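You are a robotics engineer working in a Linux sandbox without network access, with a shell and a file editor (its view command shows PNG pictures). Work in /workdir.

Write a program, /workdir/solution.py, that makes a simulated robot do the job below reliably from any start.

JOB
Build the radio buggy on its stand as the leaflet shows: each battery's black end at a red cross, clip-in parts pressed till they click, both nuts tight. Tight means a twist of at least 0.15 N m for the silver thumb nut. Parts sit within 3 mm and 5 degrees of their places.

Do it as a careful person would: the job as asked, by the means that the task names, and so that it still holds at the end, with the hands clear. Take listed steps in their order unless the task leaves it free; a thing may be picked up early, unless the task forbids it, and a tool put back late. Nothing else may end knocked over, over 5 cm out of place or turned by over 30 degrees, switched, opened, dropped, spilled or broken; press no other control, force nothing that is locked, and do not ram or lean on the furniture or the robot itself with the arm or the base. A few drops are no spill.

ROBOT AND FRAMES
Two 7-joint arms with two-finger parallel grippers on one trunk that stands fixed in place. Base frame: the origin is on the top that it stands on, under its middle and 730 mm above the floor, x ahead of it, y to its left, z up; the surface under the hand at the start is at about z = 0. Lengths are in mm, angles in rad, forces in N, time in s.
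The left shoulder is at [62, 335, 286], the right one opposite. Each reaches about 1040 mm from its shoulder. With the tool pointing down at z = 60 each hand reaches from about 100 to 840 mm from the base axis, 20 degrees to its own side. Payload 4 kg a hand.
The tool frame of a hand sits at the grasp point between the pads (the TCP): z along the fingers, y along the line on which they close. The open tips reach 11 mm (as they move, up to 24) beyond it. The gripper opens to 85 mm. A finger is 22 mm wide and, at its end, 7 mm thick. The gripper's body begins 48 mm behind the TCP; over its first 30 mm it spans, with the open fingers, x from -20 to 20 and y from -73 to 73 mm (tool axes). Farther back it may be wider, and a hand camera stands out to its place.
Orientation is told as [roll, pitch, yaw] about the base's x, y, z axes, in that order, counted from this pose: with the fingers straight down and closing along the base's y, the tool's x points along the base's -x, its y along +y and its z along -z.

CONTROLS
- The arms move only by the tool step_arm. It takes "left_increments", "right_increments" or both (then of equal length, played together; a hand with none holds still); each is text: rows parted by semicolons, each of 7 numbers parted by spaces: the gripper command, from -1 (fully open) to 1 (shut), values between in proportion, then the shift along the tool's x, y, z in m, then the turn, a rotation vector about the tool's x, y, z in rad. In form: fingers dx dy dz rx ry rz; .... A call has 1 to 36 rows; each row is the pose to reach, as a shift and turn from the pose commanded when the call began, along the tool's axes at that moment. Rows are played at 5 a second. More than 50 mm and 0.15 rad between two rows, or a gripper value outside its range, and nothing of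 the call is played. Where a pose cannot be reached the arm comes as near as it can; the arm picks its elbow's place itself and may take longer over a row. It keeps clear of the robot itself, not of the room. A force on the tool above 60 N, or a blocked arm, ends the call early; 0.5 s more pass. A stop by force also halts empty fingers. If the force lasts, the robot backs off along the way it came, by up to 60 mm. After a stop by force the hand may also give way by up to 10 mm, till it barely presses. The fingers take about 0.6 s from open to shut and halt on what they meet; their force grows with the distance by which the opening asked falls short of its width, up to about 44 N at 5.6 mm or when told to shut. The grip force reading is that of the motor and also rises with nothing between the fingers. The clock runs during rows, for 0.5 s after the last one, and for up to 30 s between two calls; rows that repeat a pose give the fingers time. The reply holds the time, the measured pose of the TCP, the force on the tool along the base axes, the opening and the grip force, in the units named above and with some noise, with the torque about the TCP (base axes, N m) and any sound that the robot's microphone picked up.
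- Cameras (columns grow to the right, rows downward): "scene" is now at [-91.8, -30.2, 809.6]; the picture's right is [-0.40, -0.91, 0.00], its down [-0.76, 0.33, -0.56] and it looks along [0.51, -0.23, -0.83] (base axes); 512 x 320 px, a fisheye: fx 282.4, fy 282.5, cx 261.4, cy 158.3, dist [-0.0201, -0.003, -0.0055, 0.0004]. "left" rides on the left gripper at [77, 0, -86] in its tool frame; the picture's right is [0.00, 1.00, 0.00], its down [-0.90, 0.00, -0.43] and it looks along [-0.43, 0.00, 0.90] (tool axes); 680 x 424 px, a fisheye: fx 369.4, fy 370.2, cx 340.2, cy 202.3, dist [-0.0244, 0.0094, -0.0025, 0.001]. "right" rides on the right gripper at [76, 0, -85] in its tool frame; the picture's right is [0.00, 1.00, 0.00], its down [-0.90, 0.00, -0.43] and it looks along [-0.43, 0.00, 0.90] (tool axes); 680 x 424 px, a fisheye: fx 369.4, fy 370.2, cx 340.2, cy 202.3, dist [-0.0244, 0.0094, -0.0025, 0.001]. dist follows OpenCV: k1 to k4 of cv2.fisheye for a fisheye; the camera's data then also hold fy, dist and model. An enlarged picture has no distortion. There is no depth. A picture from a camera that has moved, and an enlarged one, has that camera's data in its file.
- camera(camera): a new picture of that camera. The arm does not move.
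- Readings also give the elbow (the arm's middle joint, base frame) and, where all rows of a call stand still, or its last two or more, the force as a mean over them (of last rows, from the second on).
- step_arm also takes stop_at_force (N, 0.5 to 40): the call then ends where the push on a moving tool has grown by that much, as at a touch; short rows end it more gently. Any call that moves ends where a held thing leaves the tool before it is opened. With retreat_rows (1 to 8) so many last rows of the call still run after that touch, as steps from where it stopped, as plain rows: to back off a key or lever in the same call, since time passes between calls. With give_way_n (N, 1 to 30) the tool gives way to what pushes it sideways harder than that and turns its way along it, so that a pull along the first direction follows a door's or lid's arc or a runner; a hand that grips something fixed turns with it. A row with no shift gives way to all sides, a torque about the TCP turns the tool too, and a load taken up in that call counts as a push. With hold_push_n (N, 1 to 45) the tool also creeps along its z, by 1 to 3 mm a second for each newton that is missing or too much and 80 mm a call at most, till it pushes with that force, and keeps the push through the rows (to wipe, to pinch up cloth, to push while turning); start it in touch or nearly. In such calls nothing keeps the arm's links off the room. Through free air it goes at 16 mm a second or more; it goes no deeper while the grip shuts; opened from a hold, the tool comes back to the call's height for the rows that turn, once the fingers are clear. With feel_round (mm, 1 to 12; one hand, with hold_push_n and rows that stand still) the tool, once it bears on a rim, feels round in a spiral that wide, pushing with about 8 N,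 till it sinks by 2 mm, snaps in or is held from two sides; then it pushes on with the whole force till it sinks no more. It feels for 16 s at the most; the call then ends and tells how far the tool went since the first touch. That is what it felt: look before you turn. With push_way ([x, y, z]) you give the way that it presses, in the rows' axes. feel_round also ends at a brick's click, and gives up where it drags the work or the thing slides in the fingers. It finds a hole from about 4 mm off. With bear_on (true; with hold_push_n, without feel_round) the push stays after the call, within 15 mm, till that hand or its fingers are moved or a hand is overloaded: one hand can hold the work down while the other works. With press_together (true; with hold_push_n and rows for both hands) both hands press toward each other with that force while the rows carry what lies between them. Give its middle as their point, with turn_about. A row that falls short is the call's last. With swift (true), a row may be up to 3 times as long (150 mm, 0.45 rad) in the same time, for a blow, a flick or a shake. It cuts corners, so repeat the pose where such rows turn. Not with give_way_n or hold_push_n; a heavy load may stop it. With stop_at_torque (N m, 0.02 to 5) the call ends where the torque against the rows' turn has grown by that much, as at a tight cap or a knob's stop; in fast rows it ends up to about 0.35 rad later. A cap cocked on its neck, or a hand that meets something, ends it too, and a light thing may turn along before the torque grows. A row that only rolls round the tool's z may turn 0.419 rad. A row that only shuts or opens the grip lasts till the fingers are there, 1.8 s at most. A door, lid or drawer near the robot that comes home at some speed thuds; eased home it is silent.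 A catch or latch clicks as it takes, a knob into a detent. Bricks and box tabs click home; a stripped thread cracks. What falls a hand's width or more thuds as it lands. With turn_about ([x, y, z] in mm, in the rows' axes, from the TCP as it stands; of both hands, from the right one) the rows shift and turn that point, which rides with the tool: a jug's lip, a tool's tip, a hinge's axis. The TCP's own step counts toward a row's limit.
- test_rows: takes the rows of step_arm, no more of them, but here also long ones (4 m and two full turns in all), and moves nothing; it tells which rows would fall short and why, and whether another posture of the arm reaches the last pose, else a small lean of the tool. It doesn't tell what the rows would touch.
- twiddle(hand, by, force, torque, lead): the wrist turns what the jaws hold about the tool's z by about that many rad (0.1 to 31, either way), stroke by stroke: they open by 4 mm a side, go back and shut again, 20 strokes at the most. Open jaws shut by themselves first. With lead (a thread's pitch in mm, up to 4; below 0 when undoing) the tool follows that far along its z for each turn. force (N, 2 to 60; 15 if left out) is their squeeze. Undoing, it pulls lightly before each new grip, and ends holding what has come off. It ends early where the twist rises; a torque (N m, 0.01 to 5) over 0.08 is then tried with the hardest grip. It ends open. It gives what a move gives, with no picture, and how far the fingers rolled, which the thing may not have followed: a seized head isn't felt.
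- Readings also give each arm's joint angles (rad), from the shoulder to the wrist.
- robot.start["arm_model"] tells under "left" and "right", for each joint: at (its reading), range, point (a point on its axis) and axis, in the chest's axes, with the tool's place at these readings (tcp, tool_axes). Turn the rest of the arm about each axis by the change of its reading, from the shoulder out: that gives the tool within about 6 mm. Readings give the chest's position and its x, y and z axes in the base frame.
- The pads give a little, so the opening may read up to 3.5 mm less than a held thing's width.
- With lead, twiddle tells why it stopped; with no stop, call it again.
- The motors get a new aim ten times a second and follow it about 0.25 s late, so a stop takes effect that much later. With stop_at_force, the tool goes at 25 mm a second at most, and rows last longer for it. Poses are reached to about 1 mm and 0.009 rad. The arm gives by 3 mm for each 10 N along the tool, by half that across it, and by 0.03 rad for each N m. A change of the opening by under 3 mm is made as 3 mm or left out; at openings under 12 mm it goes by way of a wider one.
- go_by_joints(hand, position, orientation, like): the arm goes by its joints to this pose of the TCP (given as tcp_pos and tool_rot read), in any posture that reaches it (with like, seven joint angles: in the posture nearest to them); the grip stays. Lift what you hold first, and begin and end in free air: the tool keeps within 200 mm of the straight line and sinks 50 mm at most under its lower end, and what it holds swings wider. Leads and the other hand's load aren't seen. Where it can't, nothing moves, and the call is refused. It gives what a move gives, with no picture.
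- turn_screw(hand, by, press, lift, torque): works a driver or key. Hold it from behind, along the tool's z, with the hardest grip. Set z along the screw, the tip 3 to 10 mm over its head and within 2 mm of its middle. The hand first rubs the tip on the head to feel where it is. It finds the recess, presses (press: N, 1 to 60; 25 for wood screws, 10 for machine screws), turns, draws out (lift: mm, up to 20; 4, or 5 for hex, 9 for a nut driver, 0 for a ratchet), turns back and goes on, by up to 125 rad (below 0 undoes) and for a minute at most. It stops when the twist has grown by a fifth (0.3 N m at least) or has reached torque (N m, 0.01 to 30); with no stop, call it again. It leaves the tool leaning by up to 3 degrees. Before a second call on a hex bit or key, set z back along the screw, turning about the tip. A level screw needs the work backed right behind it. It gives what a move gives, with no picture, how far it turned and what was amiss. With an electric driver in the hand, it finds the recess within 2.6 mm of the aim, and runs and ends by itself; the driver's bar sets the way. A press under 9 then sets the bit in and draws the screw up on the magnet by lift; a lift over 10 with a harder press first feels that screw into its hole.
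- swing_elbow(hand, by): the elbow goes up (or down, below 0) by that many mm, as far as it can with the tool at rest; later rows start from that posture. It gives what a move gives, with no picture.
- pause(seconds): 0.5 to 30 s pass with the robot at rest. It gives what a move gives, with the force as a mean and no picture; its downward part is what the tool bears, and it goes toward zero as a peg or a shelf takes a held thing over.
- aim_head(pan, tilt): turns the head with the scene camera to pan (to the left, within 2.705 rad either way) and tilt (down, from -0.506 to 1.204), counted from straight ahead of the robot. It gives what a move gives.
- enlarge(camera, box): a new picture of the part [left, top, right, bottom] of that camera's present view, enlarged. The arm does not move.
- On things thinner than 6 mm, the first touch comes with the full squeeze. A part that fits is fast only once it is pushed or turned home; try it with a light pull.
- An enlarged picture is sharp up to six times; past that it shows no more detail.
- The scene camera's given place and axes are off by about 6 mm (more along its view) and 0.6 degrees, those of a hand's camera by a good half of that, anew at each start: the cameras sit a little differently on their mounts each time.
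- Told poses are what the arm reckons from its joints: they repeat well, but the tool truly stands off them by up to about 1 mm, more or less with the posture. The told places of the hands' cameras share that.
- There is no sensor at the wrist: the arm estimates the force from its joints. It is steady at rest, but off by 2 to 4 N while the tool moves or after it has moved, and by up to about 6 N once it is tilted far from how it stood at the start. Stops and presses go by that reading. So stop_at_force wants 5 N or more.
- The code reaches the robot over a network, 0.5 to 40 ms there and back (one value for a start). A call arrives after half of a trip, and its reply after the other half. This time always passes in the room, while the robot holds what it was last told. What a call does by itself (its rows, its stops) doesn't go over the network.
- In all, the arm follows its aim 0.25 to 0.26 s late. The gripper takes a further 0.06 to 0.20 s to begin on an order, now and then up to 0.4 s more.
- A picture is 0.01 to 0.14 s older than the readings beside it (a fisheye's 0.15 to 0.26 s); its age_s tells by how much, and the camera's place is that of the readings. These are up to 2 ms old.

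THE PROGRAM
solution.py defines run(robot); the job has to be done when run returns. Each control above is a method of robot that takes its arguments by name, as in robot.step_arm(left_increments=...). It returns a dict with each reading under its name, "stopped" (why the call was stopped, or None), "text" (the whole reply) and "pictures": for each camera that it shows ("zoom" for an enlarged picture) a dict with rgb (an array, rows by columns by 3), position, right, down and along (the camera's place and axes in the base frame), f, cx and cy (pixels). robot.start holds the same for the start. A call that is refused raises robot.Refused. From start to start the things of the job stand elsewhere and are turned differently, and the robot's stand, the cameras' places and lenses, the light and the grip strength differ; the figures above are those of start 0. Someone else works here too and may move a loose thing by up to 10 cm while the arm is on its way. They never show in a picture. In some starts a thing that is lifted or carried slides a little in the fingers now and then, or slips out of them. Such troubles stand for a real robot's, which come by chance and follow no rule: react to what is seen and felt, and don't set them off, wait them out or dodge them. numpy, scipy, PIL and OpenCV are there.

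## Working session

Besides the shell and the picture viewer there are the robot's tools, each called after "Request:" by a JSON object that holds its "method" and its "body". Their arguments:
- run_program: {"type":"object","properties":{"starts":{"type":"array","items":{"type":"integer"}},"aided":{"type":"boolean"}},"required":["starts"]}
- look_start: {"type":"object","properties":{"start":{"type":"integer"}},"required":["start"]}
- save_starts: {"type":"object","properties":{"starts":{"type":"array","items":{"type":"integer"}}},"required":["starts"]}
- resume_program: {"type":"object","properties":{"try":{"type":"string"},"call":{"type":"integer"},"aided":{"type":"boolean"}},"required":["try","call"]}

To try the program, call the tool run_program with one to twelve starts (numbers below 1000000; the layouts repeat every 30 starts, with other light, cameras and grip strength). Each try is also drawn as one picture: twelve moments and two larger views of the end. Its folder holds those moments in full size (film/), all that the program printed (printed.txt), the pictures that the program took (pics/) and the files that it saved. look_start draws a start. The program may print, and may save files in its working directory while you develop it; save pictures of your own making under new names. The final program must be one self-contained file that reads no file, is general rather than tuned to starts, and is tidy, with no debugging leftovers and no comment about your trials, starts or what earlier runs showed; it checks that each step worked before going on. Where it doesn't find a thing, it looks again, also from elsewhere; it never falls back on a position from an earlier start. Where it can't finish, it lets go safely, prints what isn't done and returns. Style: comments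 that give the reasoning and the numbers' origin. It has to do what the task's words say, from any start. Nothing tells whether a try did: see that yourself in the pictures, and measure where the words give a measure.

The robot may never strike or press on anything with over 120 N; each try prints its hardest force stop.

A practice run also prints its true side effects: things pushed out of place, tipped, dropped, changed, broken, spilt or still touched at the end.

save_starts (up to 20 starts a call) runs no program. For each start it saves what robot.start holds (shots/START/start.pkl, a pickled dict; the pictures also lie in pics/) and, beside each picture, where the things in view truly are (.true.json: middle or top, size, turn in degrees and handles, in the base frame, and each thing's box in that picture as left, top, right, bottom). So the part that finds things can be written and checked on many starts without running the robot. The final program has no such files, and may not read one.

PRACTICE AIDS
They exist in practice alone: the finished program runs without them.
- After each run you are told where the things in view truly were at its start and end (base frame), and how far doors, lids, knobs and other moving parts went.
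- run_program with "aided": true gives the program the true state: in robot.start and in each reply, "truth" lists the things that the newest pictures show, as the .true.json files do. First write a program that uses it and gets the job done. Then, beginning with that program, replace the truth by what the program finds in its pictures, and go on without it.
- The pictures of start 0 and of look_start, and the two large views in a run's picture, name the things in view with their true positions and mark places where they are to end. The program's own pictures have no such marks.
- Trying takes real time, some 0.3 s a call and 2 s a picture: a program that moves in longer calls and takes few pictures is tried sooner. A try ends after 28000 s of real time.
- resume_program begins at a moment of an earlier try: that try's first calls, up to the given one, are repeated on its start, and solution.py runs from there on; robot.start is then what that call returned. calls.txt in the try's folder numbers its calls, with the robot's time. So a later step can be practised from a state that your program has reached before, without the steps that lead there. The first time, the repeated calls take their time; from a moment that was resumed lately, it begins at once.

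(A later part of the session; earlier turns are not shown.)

```bash
cd /workdir && cat src/e_room.py
```

```text
# ---------------------------------------------------------------- keeping clear of things

def hand_skin(gap, load):
    """Points all over the hand and its load, in the tool's frame."""
    return np.vstack([gripper(gap).skin(14), *([carry(inv(load[1]), load[0].solid.skin(8))] if load else [])])


class Room:
    """Everything that is known to stand about."""

    def __init__(self, hands):
        self.hands = hands
        self.chassis = None
        self.racks, self.parts = [], []
        # Tall things, of which the whole arm has to keep clear: at first only the head on its pole, which leans back.
        pole = [lathe(2, [(0, 54), (30, 54)], 'robot', sides=12), box((-45, 62), (-30, 30), (0, 150), 'robot'),
                prism(1, [(35, 130), (-45, 130), (-215, 640), (-140, 640)], (-28, 28), 'robot'),
                box((-600, -125), (-110, 110), (620, 1000), 'robot')]
        self.furniture = [Thing(Solid(pole), np.eye(4))]
        foot = Solid([lathe(2, [(0, 50), (240, 50)], 'robot', sides=12), lathe(2, [(200, 50), (240, 70), (340, 70)], 'robot', sides=12)])
        self.feet = [Thing(foot, shift(*hand.chain.shoulder[:2], 0)) for hand in hands]
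        self.table = None       # its near right and far left corners
        self.misses = []        # poses of the tool in which a grip has failed
        self.dead_ends = []     # arms, each with a posture to which it has found no way

    @property
    def things(self):
        """The low things on the table."""
        return [thing for thing in (self.chassis, *self.racks, *self.parts) if thing is not None]

    def level(self, point):
        """About the height of what a part lies on whose middle is over this point: the table, a rack or the buggy."""
        eye = np.array([*point[:2], 1000])
        rays = BALL * (12, 12, 0) - 1000 * Z
        depths = np.min([thing.cast(eye, rays)[0] for thing in (self.chassis, *self.racks)], axis=0)
        return 1000 * (1 - np.median(np.minimum(depths, 1)))

    def skin_near(self, point, but=None):
        """Surface points of the low things that a hand working at this point could touch."""
        near = [carry(thing.pose, thing.solid.skin(2)) for thing in self.things
                if thing is not but and np.linalg.norm(thing.middle - point) < 270 + thing.solid.radius]
        points = np.vstack([np.empty((0, 3)), *near])
        return points[np.linalg.norm(points - point, axis=1) < 270].astype(np.float32)

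    def screens(self, eye):
        """What may stand between an eye and the table: the furniture and the robot."""
        things = [*self.furniture, *self.feet]
        for hand in self.hands:
            own = np.linalg.norm(carry(hand.pose, hand.camera[:3, 3]) - eye) < 20
            balls = hand.balls(hand.joints)[1][0][:, None] + ARM_RADII[:, None, None] * BALL
            links = [(np.vstack([balls[a], balls[b]]), 'robot') for a, b in ((0, 7), (8, 14), (14, 16))]
            things += [Thing((jaws if own else gripper)(round(hand.gap)), hand.pose), Thing(Solid(links), np.eye(4))]
        return things

    def spare(self, hand, joints, gap, load=None, low=True, floor=0):
        """For each posture, how far arm, hand and load stay from all else; with low false, only from tall things.

        load: a part and the tool's pose in that part's frame. floor: a height that counts as the table's.
        """
        tools, balls = hand.balls(joints)
        skin = hand_skin(gap, load) @ tools[:, :3, :3].transpose(0, 2, 1) + tools[:, None, :3, 3]
        least = np.minimum(skin[..., 2].min(1) - floor if low else np.inf, (balls[..., 2] - ARM_RADII).min(1))
        small = [thing for thing in self.things if not load or thing is not load[0]] if low else []
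        lowest, highest = skin.min((0, 1)), skin.max((0, 1))
        for thing in (*self.furniture, *self.feet, *small):
            corners = thing.outline(60)
            if (corners.min(0) < highest).all() and (corners.max(0) > lowest).all():
                least = np.minimum(least, thing.clearance(skin.reshape(-1, 3)).reshape(len(tools), -1).min(1))
        for thing in (*self.furniture, *self.feet):
            gaps = thing.clearance(balls.reshape(-1, 3), 120).reshape(len(tools), -1) - ARM_RADII
            own = thing is self.feet[self.hands.index(hand)]      # the upper arm stands on it
            least = np.minimum(least, gaps[:, 8 * own:].min(1))
        # The other arm counts as balls too, with two more for its hand.
        other = self.hands[1 - self.hands.index(hand)]
        (tool,), (its_balls,) = other.balls(other.resting)
        its_balls = np.vstack([its_balls, carry(tool, [(0, 0, -50), (30, 0, -115)])])
        its_radii = np.r_[ARM_RADII, 85, 80]
        for points, radii in ((balls, ARM_RADII), (skin[:, ::4], 8)):
            gaps = (cdist(points.reshape(-1, 3), its_balls) - its_radii).min(1).reshape(len(tools), -1) - radii
            least = np.minimum(least, gaps.min(1))
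        return least

    def posture(self, hand, poses, gap, load=None, low=False, margin=12, like=None, care=1.0):
        """Joint angles for the first of some nearby poses, all of which can be reached; and a cost for awkwardness."""
        found = []
        for swivel, flipped in itertools.product((0, 0.35, -0.35, 0.7, -0.7), (False, True)):
            joints = list(itertools.takewhile(lambda q: q is not None, (hand.chain.posture(p, swivel, flipped, care) for p in poses)))
            if len(joints) == len(poses) and np.ptp(joints, axis=0).max() < 0.9:
                # It is awkward to reach backwards, to roll the forearm over, and to hold the wrist nearly straight.
                back, roll, bend = np.abs(joints[0][[0, 4, 5]])
                cost = 0.7 * abs(swivel) + 1.5 * max(0, back - 1.5) + 0.5 * max(0, roll - 1.3) + 2 * max(0, 0.45 - bend)
                cost += sum(3 for other, end in self.dead_ends if other is hand and np.abs(joints[0] - end)[:6].max() < 0.6)
                found.append((cost + (0 if like is None else np.abs(joints[0] - like).max()), np.array(joints)))
        best = None, np.inf
        for cost, joints in sorted(found, key=lambda item: item[0]):
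            if cost < best[1]:
                spare = self.spare(hand, joints, gap, load, low).min()
                cost += max(0, 25 - spare) / 15
                if spare > margin and cost < best[1]:
                    best = joints[0], cost
        return best

    def route(self, hand, goal, load=None):
        """Postures to pass on the way to the goal, as low as is clear: a part that slips then has not far to fall."""
        start, gap = hand.joints, round(hand.gap)
        # Where either end is itself in a tight spot, the way need only be no tighter.
        margin = min(11, self.spare(hand, np.array([start, goal]), gap, load).min() - 1.5)
        # It does not sag below both ends, nor needlessly below 50 mm: a part may lie where none was seen.
        first, last, middle = hand.chain.forward([start, goal, (start + goal) / 2])[0]
        floor = np.clip(min(carry(end, hand_skin(gap, load))[:, 2].min() for end in (first, last)) - 20, 0, 50)
        known = {}

        def clear(a, b):
            key = a.tobytes(), b.tobytes()
            if key not in known:
                count = 2 + int(np.abs(b - a) @ (60, 60, 40, 50, 25, 30, 12))      # steps of 12 mm or less
                known[key] = all(self.spare(hand, chunk, gap, load, floor=floor).min() >= margin
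                                 for chunk in np.array_split(np.linspace(a, b, count), 1 + count // 20))
            return known[key]

        def reach(like, pose, move):
            return self.posture(hand, [shift(move) @ pose], gap, load, low=True, margin=margin, like=like, care=0.3)[0]

        def ways():
            yield [goal]
            middle[:3, 3] = (first[:3, 3] + last[:3, 3]) / 2
            top = max(first[2, 3], last[2, 3])
            for rise in (0, 25, 55, 95, 150, 220):
                up, over, down = (reach(like, pose, Z * (top + rise - pose[2, 3]))
                                  for like, pose in ((start, first), ((start + goal) / 2, middle), (goal, last)))
                yield from ([up, goal], [down, goal], [up, down, goal], [up, over, down, goal])
            ends = (start, first), (goal, last)
            # Walls and the leaflet are got round by way of the open middle of the table.
            for height, (x, y) in itertools.product((150, 280), itertools.product((330, 230, 420), (0, 200, -200))):
                up, down = (reach(like, pose, Z * max(0, height - 60 - pose[2, 3])) for like, pose in ends)
                a, b = (reach(like, pose, (x, y, height) - pose[:3, 3]) for like, pose in ends)
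                yield from ([a, b, goal], [up, a, b, down, goal], [up, a, b, goal], [a, b, down, goal])
            yield grown()

        def grown():
            """Two trees of clear moves that grow from both ends, towards random postures, until they meet."""
            dice, trees = np.random.default_rng(0), ([[start]], [[goal]])
            for k in range(400):
                aim = np.clip(start + dice.random() * (goal - start) + dice.normal(0, 0.6, 7), *(0.93 * hand.chain.limit.T))
                tips = []
                for tree in trees[::1 if k % 2 else -1]:
                    path = min(tree, key=lambda path: np.linalg.norm(path[-1] - aim))
                    far = np.linalg.norm(aim - path[-1])
                    step = aim if tips and clear(path[-1], aim) else path[-1] + (aim - path[-1]) * min(1, 0.35 / far)
                    if not clear(path[-1], step):
                        break
                    tree.append(path + [step])
                    if step is aim:
                        return straightened(trees[0][-1] + trees[1][-1][-2::-1])
                    aim = step
                    tips.append(step)
            return [None]

        def straightened(path):
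            furthest = next(k for k in range(len(path) - 1, 0, -1) if k == 1 or clear(path[0], path[k]))
            return [path[furthest]] + (straightened(path[furthest:]) if furthest < len(path) - 1 else [])

        for way in ways():
            if all(q is not None for q in way) and all(clear(a, b) for a, b in zip([start, *way], way)):
                return way
        self.dead_ends.append((hand, goal))
        raise Trouble(f'the {hand.name} arm has no clear way')

    def travel(self, hand, goal, load=None):
        for joints in self.route(hand, goal, load):
            if np.abs(joints - hand.joints).max() > 0.02:
                hand.go(joints)

    def set_gap(self, hand, gap):
        """Opens or shuts empty jaws, after rising to where they have room for that and would not pinch anything."""
        near = self.skin_near(hand.pose[:3, 3])
        for rise in range(0, 121, 20):
            points = carry(inv(shift(rise * Z) @ hand.pose), near)
            if all(jaws(round(g)).clearance(points).min(initial=np.inf) > 4 for g in np.linspace(hand.gap, gap, 6)):
                break
        if rise:
            hand.slide(shift(rise * Z) @ hand.aim)
        hand.set_gap(gap)

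    def parking(self, hand):
        """A posture out of the other arm's way: high enough to be passed under, and swung as far out as the walls allow."""
        for swung in (0.6, 0.4, 0.2, 0, -0.2):
            joints = hand.chain.signs * (swung * np.sign(hand.chain.shoulder[1]), -0.1, 0, 1.2, 0, 1.5, 0)
            if self.spare(hand, joints, FULL_GAP).min() > 25:
                break
        return joints

    def make_way(self, hand):
        """Parks the other arm."""
        other = self.hands[1 - self.hands.index(hand)]
        if np.abs(other.joints - other.resting).max() > 0.1:
            self.travel(other, other.resting)


# ---------------------------------------------------------------- choosing a grip

BACK_OFF = 55       # the hand stops this far before a part to look at it
LET_GO = 4          # how much the jaws open to let go; they do not make changes under 3 mm
STEEPEST = 1.6      # the hand may lean until it is level
REGRIP = 2          # what it costs to put a part down and take it again; an easy grip costs about 0, a hard one 3
LEAST_SHARE = 0.55  # of the area that the pads should cover
# What a leaning hand costs; and the choices of extra opening and margin round the hand, with their costs.
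# A part is found to a millimetre or so, and sits about that far off in the fingers.
TAKING = 0.8, ((14, 1.5, 0), (7, 1.5, 0.5))
LEAVING = 1.6, ((LET_GO, 2.2, 0), (LET_GO, 0.8, 0.3))


def free_depth(tool, points, gaps, margin, most=20, table=True):
    """How far, up to the most that is of interest, the hand can come forward from this pose without touching the points or the table."""
    solids = [gripper(min(FULL_GAP, gap)) for gap in gaps]
    if table:
        most = min(most, *((carry(tool, solid.corners)[:, 2].min() - 1.5) / max(0.01, -tool[2, 2]) for solid in solids))
    if most < -5:
        return most
    back = inv(tool).astype(np.float32)
    behind = points[points @ back[2, :3] + back[2, 3] < most + margin + tip_reach(min(gaps))] @ back[:3, :3].T + back[:3, 3]
    return min(most, *(solid.advance(behind, margin, -BACK_OFF - 15) for solid in solids))


class Grip:
    """A way to hold a part. pose: the tool's in the part's frame, with the tips at the near edge of the faces.

    under: how far beyond the tips lies each mm2 of the faces that the pads pass over. side: the offset from the middle of the faces.
    """

    def __init__(self, solid, hold, centred, side, under):
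        self.solid, self.hold, self.pose, self.under = solid, hold, centred @ shift(side * X), np.sort(under) + hold.bite
        self.off_middle = abs(carry(inv(self.pose), solid.middle)[0])
        self.cost = self.off_middle / 30 + 3 * (not hold.firm)
        self.slant = centred.tobytes()      # the same for grips that differ only by their side
        self.rough = self.slant, round(side / 8)

    def depth(self):
        """How far the fingers can usefully go on before the part itself is in the way; the pads are 26 mm long."""
        gaps, most = (self.hold.width + 1.5, self.hold.width + 14), min(self.under[-1] + 1.5, self.under[0] + 26)
        return free_depth(self.pose, self.solid.skin(2), gaps, 0.4, most, table=False)

    def share(self, depth):
        return np.searchsorted(self.under, depth) / self.hold.enough

    def risk(self, depth):
        return 4 * max(0, 1 - self.share(depth))


@functools.cache
def grips(kind):
    out = []
    for hold in kind.holds:
        patch, closing = hold.patch(kind.solid), np.eye(3)[hold.axis]
        ahead = -Z if hold.axis != 2 else -X
        spins = kind.round_about is not None and abs(kind.round_about @ closing) > 0.9
        for roll, sign in itertools.product(STEPS[:1] if spins else STEPS, BOTH):
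            along = turn(closing * roll)[:3, :3] @ ahead
            pose = frame(np.cross(sign * closing, along), sign * closing, along, patch.mean(0))
            pose = pose @ shift(Z * (carry(inv(pose), patch)[:, 2].min() - 0.5 - tip_reach(hold.width)))
            across, _, beyond = (carry(inv(pose), patch) - Z * tip_reach(hold.width)).T
            out += [Grip(kind.solid, hold, pose, side, beyond[np.abs(across - side) < 10.5])
                    for side in range(2 * int(across.min() / 2) - 8, int(across.max()) + 9, 2)]
    return [grip for grip in out if grip.share(np.inf) > LEAST_SHARE and grip.off_middle < 45]


# How a hand can stand at a site: which of the part's like poses it counts from, how deep it goes and how wide it opens.
Stance = collections.namedtuple('Stance', 'cost pose depth opening joints')


class Site:
    """A pose in which a part is to be taken or left. Without a room, it stands for anywhere on the open table."""

    def __init__(self, room, part, pose):
        self.room, self.part = room, part
        self.poses = pose @ np.array(part.kind.twins)
        self.skin = room.skin_near(carry(pose, part.solid.middle), but=part) if room else np.empty((0, 3))
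        self.depth, self.stance, self.postures = functools.cache(self.depth), functools.cache(self.stance), {}

    def leans(self, grip):
        return np.arccos(np.clip(-self.poses[:, 2, :3] @ grip.pose[:3, 2], -1, 1))

    def depth(self, grip, k, opening, margin):
        return free_depth(self.poses[k] @ grip.pose, self.skin, (grip.hold.gap, grip.hold.width + opening), margin, grip.depth)

    def posture(self, hand, grip, k, tool):
        key = hand, grip.rough, k
        if key not in self.postures:
            poses = [tool @ shift(-BACK_OFF * Z), tool, shift(40 * Z) @ tool]
            self.postures[key] = self.room.posture(hand, poses, min(FULL_GAP, round(grip.hold.width) + 14))
        return self.postures[key]

    def stance(self, hand, grip, purpose):
        """The best way for the hand to have this grip here, or None."""
        (weight, choices), leans, found = purpose, self.leans(grip), []
        for k in np.argsort(leans):
            base = weight * leans[k] ** 2
            if leans[k] > STEEPEST or grip.share(grip.depth) < LEAST_SHARE or any(base >= rank for rank, _ in found):
                break
            if grip.share(self.depth(grip, k, *choices[-1][:2])) < LEAST_SHARE:
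                continue
            depth, opening, extra = min(((self.depth(grip, k, opening, margin), opening, extra) for opening, margin, extra in choices),
                                        key=lambda item: item[2] + grip.risk(item[0]))
            tool = self.poses[k] @ grip.pose @ shift(depth * Z)
            joints, awkward = self.posture(hand, grip, k, tool) if self.room else (hand.joints, 0)
            if joints is not None:
                misses = sum(np.all(np.less(apart(tool, miss), (15, 0.35))) for miss in self.room.misses) if self.room else 0
                cost = base + extra + awkward + 1.5 * misses
                found.append((cost + grip.risk(depth), Stance(cost, self.poses[k], depth, opening, joints)))
        return min(found, key=lambda item: item[0], default=(0, None))[1]


class Plan:
    """Which hand takes a part how, and the pose in which it lets go of it."""

    def __init__(self, part, hand, way, taking, leaving):
        depth = min(taking.depth, leaving.depth)
        self.part, self.hand, self.way, self.hold, self.opening = part, hand, way, way.hold, taking.opening
        self.start, self.goal = taking.pose, leaving.pose
        self.cost = way.cost + way.risk(depth) + taking.cost + leaving.cost + 0.04 * np.abs(leaving.joints - taking.joints).max()
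        # The tool's pose in the part's frame; where there is area to spare, it stops short of what would be in its way.
        self.grip = way.pose @ shift(Z * (depth - 1.5 * (way.share(depth - 1.5) > 1.1)))


def plan_moves(start, goal, hands, ways=None, window=0):
    """Plans that take a part from site to site without a change of grip, the best first, up to this much dearer than that."""
    bounds = [(way.cost + TAKING[0] * first ** 2 + LEAVING[0] * second ** 2, way)
              for way in (grips(start.part.kind) if ways is None else ways)
              for first, second in [(start.leans(way).min(), goal.leans(way).min())] if max(first, second) < STEEPEST]
    found, least = {}, np.inf
    for bound, way in sorted(bounds, key=lambda item: item[0]):
        if bound > least + window - 0.25:
            break
        for hand in hands:
            # The open table is the quicker to ask.
            if (start.room or start.stance(hand, way, TAKING)) and goal.stance(hand, way, LEAVING) and start.stance(hand, way, TAKING):
                plan = Plan(start.part, hand, way, start.stance(hand, way, TAKING), goal.stance(hand, way, LEAVING))
                found[hand, way.slant] = min(plan, found.get((hand, way.slant), plan), key=lambda plan: plan.cost)
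                least = min(least, plan.cost)
    return sorted(found.values(), key=lambda plan: plan.cost)


def obstacles(room, part):
    """What a part that is put down has to keep away from: that includes where the wheels will be."""
    return [thing for thing in (*room.things, *room.furniture, *room.feet, Thing(BUILDING_SPACE, room.chassis.pose)) if thing is not part]


def free_spots(room, part):
    """Places on the open table where the part can be put down for a new grip, the handiest first."""
    middle, (near, far) = room.chassis.middle, room.table
    spots = np.array(list(itertools.product(range(160, 561, 20), np.arange(max(near[1], middle[1] - 420), far[1] - 100, 20), [5])))
    spare = np.min([thing.clearance(spots) for thing in obstacles(room, part)], axis=0) - part.solid.radius
    cost = np.linalg.norm(spots - middle, axis=1) / 150 + np.abs(spots[:, 1]) / 400 - np.minimum(spare, 70) / 30
    chosen = []
    for k in np.argsort(cost):
        if spare[k] > 20 - part.solid.radius / 2 and all(np.linalg.norm(spots[k, :2] - spot[:2]) > 110 for spot in chosen):
            chosen.append(spots[k] * (1, 1, 0))
    return chosen[:5]


def has_room(room, part, pose):
    """Whether the part would lie clear of all else in this pose."""
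    skin = carry(pose, part.solid.skin(8))
    return all(thing.clearance(skin).min() > 15 for thing in obstacles(room, part))


def plan_stopover(start, goal):
    """The first of two moves to the goal: onto the open table, turned more handily; or None. Its cost is that of both."""
    room, part, found = start.room, start.part, []
    # Where it lies has been found wanting.
    spots = [spot for spot in free_spots(room, part) if np.linalg.norm(spot - part.middle) > 60]
    for rest in part.kind.rests:
        anywhere = Site(None, part, rest)
        firsts, seconds = ([plan.way for plan in plan_moves(a, b, room.hands, window=2)[:12]] for a, b in ((start, anywhere), (anywhere, goal)))
        for spot in spots if firsts else ():
            poses = [shift(spot) @ turn(Z * yaw) @ rest for yaw in STEPS]
            for stop in (Site(room, part, pose) for pose in poses if has_room(room, part, pose)):
                for there in plan_moves(start, stop, room.hands, firsts)[:1]:
                    onward = plan_moves(stop, goal, room.hands, seconds)
                    # If two moves will not do either, the open table at least leads on, the more so with the part on another face.
                    there.cost += REGRIP + (onward[0].cost if onward else 30 + 10 * (not seconds) + 5 * part.rests_like(rest))
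                    found.append(there)
            if any(plan.cost < 7 for plan in found):
                return min(found, key=lambda plan: plan.cost)
    return min(found, key=lambda plan: plan.cost, default=None)


def plan_next(room, part, goal, hand=None):
    """The next move on the part's way to its goal, or None; and whether it ends there. hand: one that is already at the part."""
    sites = Site(room, part, part.pose), Site(room, part, goal)
    direct = plan_moves(*sites, room.hands, window=hand is not None)
    plans = direct if direct and direct[0].cost < 2 * REGRIP else [*direct, plan_stopover(*sites)]
    plan = min(filter(None, plans), key=lambda plan: plan.cost + (plan.hand is not hand), default=None)
    return plan, plan in direct
```

```bash
cd /workdir && cat src/f_find.py
```

```text
# ---------------------------------------------------------------- finding things

def tones(log):
    """Brightness and two measures of hue, from log colours."""
    return np.stack([log.mean(-1), log[..., 0] - log[..., 1], log[..., 1] - log[..., 2]], -1)


TONES = tones(LOG_COLOURS).astype(np.float32)
TABLE, MAT, MIRROR, SILVER = map(PAINTS.index, ('table', 'mat', 'mirror', 'silver'))

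# Gloss and shade change the strength of a hue far more than its kind; neutral paints take on some of the table's.
HUES = unit(TONES[:, 1:] + 0.15 * TONES[TABLE, 1:]).astype(np.float32)
SPREADS = (np.array([0.08, 0.04]) + np.linalg.norm(TONES[:, 1:], axis=1)[:, None] * (0.24, 0.06)).astype(np.float32)
SPREADS[[TABLE, MAT]] = 0.075, 0.05


def likeness(tone, paint):
    """From 0 to 1, how much each tone looks like the paint (one for all, or one each)."""
    bright, a, b = np.moveaxis(tone - TONES[paint], -1, 0)
    (c, s), (along, across) = HUES[paint].T, SPREADS[paint].T
    hue = ((a * c + b * s) / along) ** 2 + ((a * s - b * c) / across) ** 2
    # Shadows darken more than highlights brighten, and brightness alone rules nothing out.
    shade = (bright / np.where((paint == TABLE) & (bright > 0), 0.45, 0.65)) ** 2
    return np.exp(-0.5 * (hue + np.minimum(shade, 5))).astype(np.float32)


def odds(likely, unlikely):
    """From -1 to 1, how much better one likeness is than another."""
    return np.log((likely + 0.05) / (unlikely + 0.05)) / 3


class TopView:
    """Pictures from one place, laid out in square cells on the table's plane."""

    def __init__(self, views, low, high, step):
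        self.views, self.eye, self.low, self.step = views, views[0].pose[:3, 3], np.array(low[:2], float), step
        self.points = np.stack(np.meshgrid(*(np.arange(a, b, step) for a, b in zip(low[:2], high)), [0], indexing='ij'), -1)[:, :, 0]
        rgb, inside = np.ones(self.points.shape, np.float32), np.zeros(self.points.shape[:2])
        for view in views:
            pixels = view.pixels(self.points)
            depth = np.minimum(pixels, view.size - 1 - pixels).min(-1)
            better = depth > inside
            rgb[better], inside[better] = np.exp(sample(view.log, pixels)[better]) - 6, depth[better]
        self.seen = inside > 0
        # The table is the white card: the commonest colour that is yellowish under any of the room's lights.
        tone = tones(np.log(rgb[self.seen] + 6))
        wooden = rgb[self.seen][(tone[:, 2] > 0.12) & (np.abs(tone[:, 1] - 0.08) < 0.18)]
        if len(wooden) > 0.2 * len(tone):
            grey = wooden.mean(1, keepdims=True)
            views[0].mount.gains = COLOURS['table'] / np.median(wooden / grey, axis=0) / np.percentile(grey, 60)
        self.tone = tones(np.log(rgb * views[0].mount.gains + 6)).astype(np.float32)
        self.likeness = functools.cache(lambda paint: likeness(self.tone, paint))
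        # A green mat covers one end of the table. It differs from the green clamp by its size.
        span = (int(90 / step),) * 2
        mat = cv2.dilate((cv2.blur(self.likeness(MAT) * self.seen, span) > 0.25).astype(np.uint8), np.ones(span))
        self.bare = np.maximum(self.likeness(TABLE), mat * self.likeness(MAT))
        self.ground = self.bare.copy()

    def mask(self, room):
        """Leaves out what robot and furniture hide and what is off the table, with a few millimetres to spare."""
        coarse, screens = self.points[2::5, 2::5], room.screens(self.eye)
        hidden = np.any([thing.cast(self.eye, coarse.reshape(-1, 3) - self.eye)[0] < 1 for thing in screens], axis=0)
        hidden = cv2.dilate(hidden.reshape(coarse.shape[:2]).astype(np.uint8), np.ones((3, 3)))
        self.seen &= cv2.resize(hidden, self.seen.shape[::-1]) == 0
        for view in self.views:
            view.cover = screens
        if room.table is not None:
            self.seen &= ((self.points[..., :2] > room.table[0] + 6) & (self.points[..., :2] < room.table[1] - 6)).all(-1)

    def cells(self, points):
        """The cells in line with the points and the eye."""
        spread = self.eye[2] / np.maximum(self.eye[2] - points[..., 2:], 0.2 * self.eye[2])
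        return np.round((self.eye[:2] + (points[..., :2] - self.eye[:2]) * spread - self.low) / self.step).astype(int)

    def lifted(self, point, z):
        """The point of the same line of sight at another height."""
        return self.eye + (point - self.eye) * (self.eye[2] - z) / (self.eye[2] - point[2])

    def stencil(self, thing):
        """The thing drawn in cells: its first cell, and from there on its paint in each, or -1."""
        spacing = round(0.6 * self.step, 1)
        points = carry(thing.pose, thing.solid.skin(spacing))
        order = np.argsort(points[:, 2])        # along a line of sight, the highest point is the nearest
        cells = self.cells(points[order])
        first = cells.min(0)
        paints = np.full(cells.max(0) - first + 1, -1, np.int8)
        paints[tuple((cells - first).T)] = thing.solid.skin_paints(spacing)[order]
        if abs(thing.pose[2, 2]) < 0.7:     # on its side, a nut mirrors the ceiling in its rim and the table in its face
            paints = np.select([paints == MIRROR, paints == SILVER], [SILVER, MIRROR], paints)
        return first, paints

    def covered(self, thing):
        """The seen cells that the thing covers, its paint in each, and what share of it they are."""
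        first, paints = self.stencil(thing)
        cells = np.argwhere(paints >= 0) + first
        paints = paints[paints >= 0]
        shown = self.shows_cells(cells)
        return tuple(cells[shown].T), paints[shown], shown.mean()

    def shows_cells(self, cells):
        within = ((cells >= 0) & (cells < self.seen.shape)).all(-1)
        return within & self.seen[tuple((cells * within[..., None]).T)]

    def explain(self, thing):
        """Makes a known thing part of the background, so that nothing else is seen in it."""
        rays = self.points[::2, ::2] - self.eye
        near = np.linalg.norm(np.cross(unit(rays), thing.middle - self.eye), axis=2) < thing.solid.radius
        if near.any():
            reach, paints = thing.cast(self.eye, rays[near])
            for paint in np.unique(paints[reach < np.inf]):
                area = np.zeros(self.seen.shape, np.uint8)
                area[::2, ::2][near] = (paints == paint) & (reach < np.inf)
                area = cv2.dilate(area, np.ones((5, 5))) > 0
                self.ground[area] = np.maximum(self.ground[area], self.likeness(paint)[area])

    def judge(self, thing):
        cells, paints, share = self.covered(thing)
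        score = odds(likeness(self.tone[cells], paints), self.ground[cells]).sum()
        clear = odds(0.6, likeness(TONES[paints], TABLE)).clip(0).sum()
        first, paints = self.stencil(thing)
        area = np.pad(paints >= 0, 4).astype(np.uint8)
        ring = np.argwhere(cv2.dilate(area, np.ones((7, 7))) > cv2.dilate(area, np.ones((3, 3)))) + first - 4
        strange = self.ground[tuple(ring[self.shows_cells(ring)].T)] < 0.08
        return (score - 0.5 * strange.sum()) * self.step ** 2, score / (clear + 1), share, strange.sum() / (len(strange) + 1)

    def evidence(self, paint, first, shape):
        """For a block of cells, how much each speaks for the paint; nothing where it is not seen."""
        out = np.zeros(shape, np.float32)
        low, high = np.clip([first, first + shape], 0, self.seen.shape)
        block = np.s_[low[0]:high[0], low[1]:high[1]]
        if (high > low).all():
            a, b = low - first, high - first
            out[a[0]:b[0], a[1]:b[1]] = odds(self.likeness(paint)[block], self.ground[block]) * self.seen[block]
        return out

    def spots(self, solid, least):
        """The middles of unexplained patches in the solid's colours, of at least this area, the largest first."""
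        whole = np.zeros(2, int), self.seen.shape
        best = np.max([self.evidence(paint, *whole) for paint in set(solid.paints)], axis=0)
        reach = int(0.8 * solid.radius / self.step)
        area = cv2.boxFilter(cv2.medianBlur(best.clip(0), 3), -1, (2 * reach + 1,) * 2, normalize=False, borderType=cv2.BORDER_CONSTANT)
        area = cv2.GaussianBlur(area, (0, 0), reach / 3) * self.step ** 2
        peaks = (area >= cv2.dilate(area, np.ones((reach + 1,) * 2))) & (area > least)
        return self.points[peaks][np.argsort(-area[peaks])][:10]

    def slid(self, solid, pose, reach):
        """The best place for the solid within reach of the pose, at that height and turn; with its score."""
        first, paints = self.stencil(Thing(solid, pose))
        border = int(reach / self.step) + 1
        scores = sum(cv2.matchTemplate(self.evidence(paint, first - border, np.add(paints.shape, 2 * border)),
                                       (paints == paint).astype(np.float32), cv2.TM_CCORR) for paint in np.unique(paints[paints >= 0]))
        move = (np.array(np.unravel_index(scores.argmax(), scores.shape)) - border) * self.step
        return scores.max(), shift(*move * (1 - carry(pose, solid.middle)[2] / self.eye[2]), 0) @ pose

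    def match(self, solid, lyings, spot, level=0, keep=1):
        """The likeliest few distinct poses for the solid near the spot, lying on a surface of this height."""
        found = []
        for lying in lyings:
            middle = carry(lying, solid.middle)
            at = self.lifted(spot, level + middle[2]) - middle
            found.append(self.slid(solid, shift(at) @ lying, 0.6 * solid.radius + 6))
        found.sort(key=lambda item: -item[0])
        chosen = []
        for score, pose in found:
            new = all(apart(pose, other)[1] > 0.6 or pose[2, :3] @ other[2, :3] < 0.98 for other in chosen)
            if len(chosen) < keep and score > 0.7 * found[0][0] and new:
                middle = shift(carry(pose, solid.middle))
                turns = (middle @ turn(Z * yaw) @ inv(middle) @ pose for yaw in (0, -0.05, 0.05, -0.1, 0.1))
                chosen.append(max((self.slid(solid, near, 4 * self.step) for near in turns), key=lambda item: item[0])[1])
        return chosen

    def fixture(self, solid, yaws, height=0, spots=None):
        """The best match for a large thing that stands upright, or None."""
        lyings = [shift(height * Z) @ turn(Z * yaw) for yaw in yaws]
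        spots = self.spots(solid, 1500)[:4] if spots is None else spots
        found = [Thing(solid, pose) for spot in spots for pose in self.match(solid, lyings, spot, keep=2)]
        found = [thing for thing in found if self.judge(thing)[1] > 0.3]

        def merit(thing):
            support = fit(self.views, thing, [], (5, 5, 0.05, 0.0005, 0.0005, 0.03), (2 * self.step + 2, 2.5, 1.2))
            score, _, _, strange = self.judge(thing)
            return score * ((support + 0.3) * (1 - strange)) ** 2

        return max(found, key=merit, default=None)


def find_room(room, views):
    """Finds table, walls, leaflet, chassis and racks in the head's pictures."""
    del room.furniture[1:]
    room.table = None
    top = TopView(views, (-300, -900), (900, 900), 3)
    top.mask(room)
    bare = top.points[cv2.morphologyEx((top.bare * top.seen > 0.5).astype(np.uint8), cv2.MORPH_OPEN, np.ones((9, 9))) > 0, :2]
    room.table = bare.min(0), bare.max(0)
    # The leaflet faces the robot. Its pictures must not be taken for things, so it comes first; and its
    # printed lines would mislead a fit by edges, so it goes by colour alone.
    coarse = TopView(views, *room.table, 6)
    coarse.mask(room)
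    lyings = [turn(Z * yaw) for yaw in np.arange(-0.8, 0.81, 0.2)]
    found = [Thing(LEAFLET, pose) for spot in coarse.spots(LEAFLET, 1500)[:4] for pose in coarse.match(LEAFLET, lyings, spot)]
    room.furniture += sorted(found, key=lambda thing: coarse.judge(thing)[0] * coarse.judge(thing)[1] ** 2)[-1:]
    top.mask(room)
    found = []
    for solid, height in ((CHASSIS, DECK), (BATTERY_RACK, 0), (AERIAL_RACK, 0)):
        found.append(top.fixture(solid, STEPS, height))
        if found[-1] is not None:
            top.explain(found[-1])
    room.chassis, room.racks = found[0], list(filter(None, found[1:]))
    # The table stands in a corner. From 780 mm along the back wall, a window sill juts 65 mm out of it.
    # What is far behind the robot has not been seen, so that counts as a wall too.
    back, left = room.table[1]
    room.furniture += [Thing(Solid([box(*spans, 'robot')]), np.eye(4)) for spans in (
        ((-400, 1000), (left, left + 300), (0, 1200)), ((back, back + 300), (-1200, 1200), (0, 1200)),
        ((back - 65, back + 300), (-1200, left - 780), (165, 275)), ((-800, -450), (-1200, 1200), (0, 1200)))]


def top_view(room, view, point, reach):
    """A hand's picture of the table within reach of the point."""
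    top = TopView([view], point - reach, point + reach, round(max(0.8, reach / 170), 1))
    top.mask(room)
    return top


def lying_doubt(part, shift_, turn_):
    """How a part that lies on a level surface may be off."""
    spins = part.kind.round_about is not None and abs(part.pose[2, :3] @ part.kind.round_about) > 0.9
    return shift_, shift_, 0.3, 0.004, 0.004, 0.001 if spins else turn_


def find_parts(top, room, wanted, guesses):
    """Parts of the wanted kinds in the view. The clearest match is taken first, and nothing else is seen in its place."""
    wanted, matches, found = list(wanted), [], []
    for kind in dict.fromkeys(wanted):
        for spot in top.spots(kind.solid, 60):
            level = room.level(top.lifted(spot, 20))
            matches += [Part(kind, pose) for pose in top.match(kind.solid, kind.lyings, spot, level, keep=5)]
    matches = [part for part in matches if top.judge(part)[1] > 0.15] + list(guesses)
    for part in matches:
        part.support = fit(top.views, part, room.things, lying_doubt(part, 2, 0.05), (3, 1.5, 0.8))
    while True:
        judged = [(*top.judge(part), part) for part in matches if part.kind in wanted]
        if DBG: print(*['%s s%.0f q%.2f v%.2f r%.2f E%.2f %s' % (p.kind.name, a, b, c, d, p.support, p.middle.round()) for a, b, c, d, p in judged], '', sep='\n')  #DEV
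        judged = [(max(score, 50) * part.support ** 3 * (1.3 if part.rests_like(part.kind.rests[0]) else 1), part)
                  for score, quality, share, strange, part in judged
                  if (quality > 0.2 and score > 100 or part in guesses) and (share > 0.6 or score > 2500) and strange < 0.45
                  and part.support > part.kind.least_support]
        if not judged:
            return found
        best = max(judged, key=lambda item: item[0])[1]
        best.info = *top.judge(best), best.support  #DEV
        matches = [part for _, part in judged if not part.overlaps(best)]
        wanted.remove(best.kind)
        top.explain(best)
        found.append(best)


def examine(room, top, wanted, guesses=()):
    """Brings the room's list of loose parts up to date with the view; returns those found in it."""
    guesses = [*guesses, *(Part(AERIAL, rack.pose @ shift(12 * Z)) for rack in room.racks if rack.solid is AERIAL_RACK)]
    # A part that is only half in sight keeps the pose that it has; the others have to be found anew.
    guesses += [part for part in room.parts if top.covered(part)[2] > 0.75]
    room.parts = [part for part in room.parts if part not in guesses]
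    for thing in room.things:
        top.explain(thing)
    found = find_parts(top, room, wanted, [part for part in guesses if not any(part.overlaps(other) for other in room.parts)])
    room.parts = [part for part in room.parts if not any(part.overlaps(other) for other in found)] + found
    return found


class Evidence:
    """How well poses of a part account for the colours in a picture, beyond what is known to be there."""

    def __init__(self, view, part, others):
        # Some 2000 points stand for the part; the picture is taken in cells so large that these leave no holes.
        spacing = round(np.sqrt(len(part.solid.skin(2)) / 500), 1)
        self.view, self.points, self.paints = view, part.solid.skin(spacing), part.solid.skin_paints(spacing)
        self.step = 1.2 * spacing * view.f / np.linalg.norm(part.middle - view.pose[:3, 3])
        pixels = np.stack(np.meshgrid(*(np.arange(0, size, self.step) for size in view.size), indexing='ij'), -1)
        depth, paints = (a.reshape(pixels.shape[:2]) for a in view.cast([*others, *view.cover], pixels.reshape(-1, 2)))
        self.depth = np.minimum(depth, view.pose[2, 3] / np.maximum(-view.rays(pixels)[..., 2], 1e-3)) + spacing
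        tone = tones(np.log((np.exp(sample(view.log, pixels)) - 6) * view.mount.gains + 6))
        ground = np.max([likeness(tone, paint) * cv2.dilate((paints == paint).astype(np.uint8), np.ones((3, 3)))
                         for paint in np.unique(paints)] + [likeness(tone, MAT)], axis=0)
        self.odds = np.array([odds(likeness(tone, paint), ground) for paint in range(len(PAINTS))])

    def score(self, pose):
        local = carry(inv(self.view.pose) @ pose, self.points)
        order = np.argsort(-local[:, 2])        # the nearest point is drawn last
        cells = np.round((self.view.centre + self.view.f * local[order, :2] / local[order, 2:]) / self.step).astype(int)
        within = ((cells >= 0) & (cells < self.depth.shape)).all(1)
        order, (u, v), drawn = order[within], cells[within].T, np.zeros(self.depth.shape, np.float32)
        drawn[u, v] = self.odds[self.paints[order], u, v] * (local[order, 2] < self.depth[u, v])
        return drawn.sum()


def agreed(views, thing, others):
    """How well the edges in all views support a pose. Each view may be off by the millimetre that the arm is."""
    return np.mean([fit([view], Thing(thing.solid, thing.pose), others, (0.5, 0.5, 0.5, 0.003, 0.003, 0.003), (1.5, 0.7)) for view in views])


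def settle(part, views, others):
    """Finds how a part lies that may lean on something or have fallen: roughly by its colours, then by its edges."""
    dice, solid, centred = np.random.default_rng(0), part.solid, shift(part.solid.middle)
    evidence = [Evidence(view, part, others) for view in views]

    def score(pose):
        return sum(one.score(pose) for one in evidence)

    def climb(pose, sizes):
        """Random nudges of these sizes in mm, of which those are kept that do good."""
        best = score(pose)
        for size in sizes:
            twist = dice.normal(0, size, 6) * np.repeat((1, 1.5 / solid.radius), 3) * (dice.random(6) < 0.5)
            tried = nudged(pose @ centred, twist) @ inv(centred)
            better = score(tried)
            if better > best:
                best, pose = better, tried
        return best, pose

    seeds = [shift(part.middle - carry(lying, solid.middle)) @ lying for lying in part.kind.lyings]
    rough = sorted((climb(seed, np.linspace(12, 4, 50)) for seed in (part.pose, *seeds)), key=lambda item: -item[0])
    found = [Thing(solid, pose) for pose in (part.pose, *(climb(pose, np.geomspace(6, 0.5, 250))[1] for _, pose in rough[:12]))]
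    supports = []
    for thing in found:
        fit(views, thing, others, (3, 3, 3, 0.1, 0.1, 0.1), (4, 2, 1))
        # It can neither hover nor lie inside anything.
        skin = carry(thing.pose, solid.skin(2))
        nearest = min(skin[:, 2].min(), *(other.clearance(skin).min() for other in others))
        supports.append(agreed(views, thing, others) - 0.05 * max(0, abs(nearest) - 1.5))
    scores = np.array([score(thing.pose) for thing in found])
    best = np.argmax(supports + 0.5 * scores / np.abs(scores).max())
    if DBG: print(*['%.2f %4.0f %s %s' % (a, b, t.middle, t.pose[2, :3]) for a, b, t in zip(supports, scores, found)], best, sep='\n')  #DEV
    part.pose, part.support = found[best].pose, supports[best]
```

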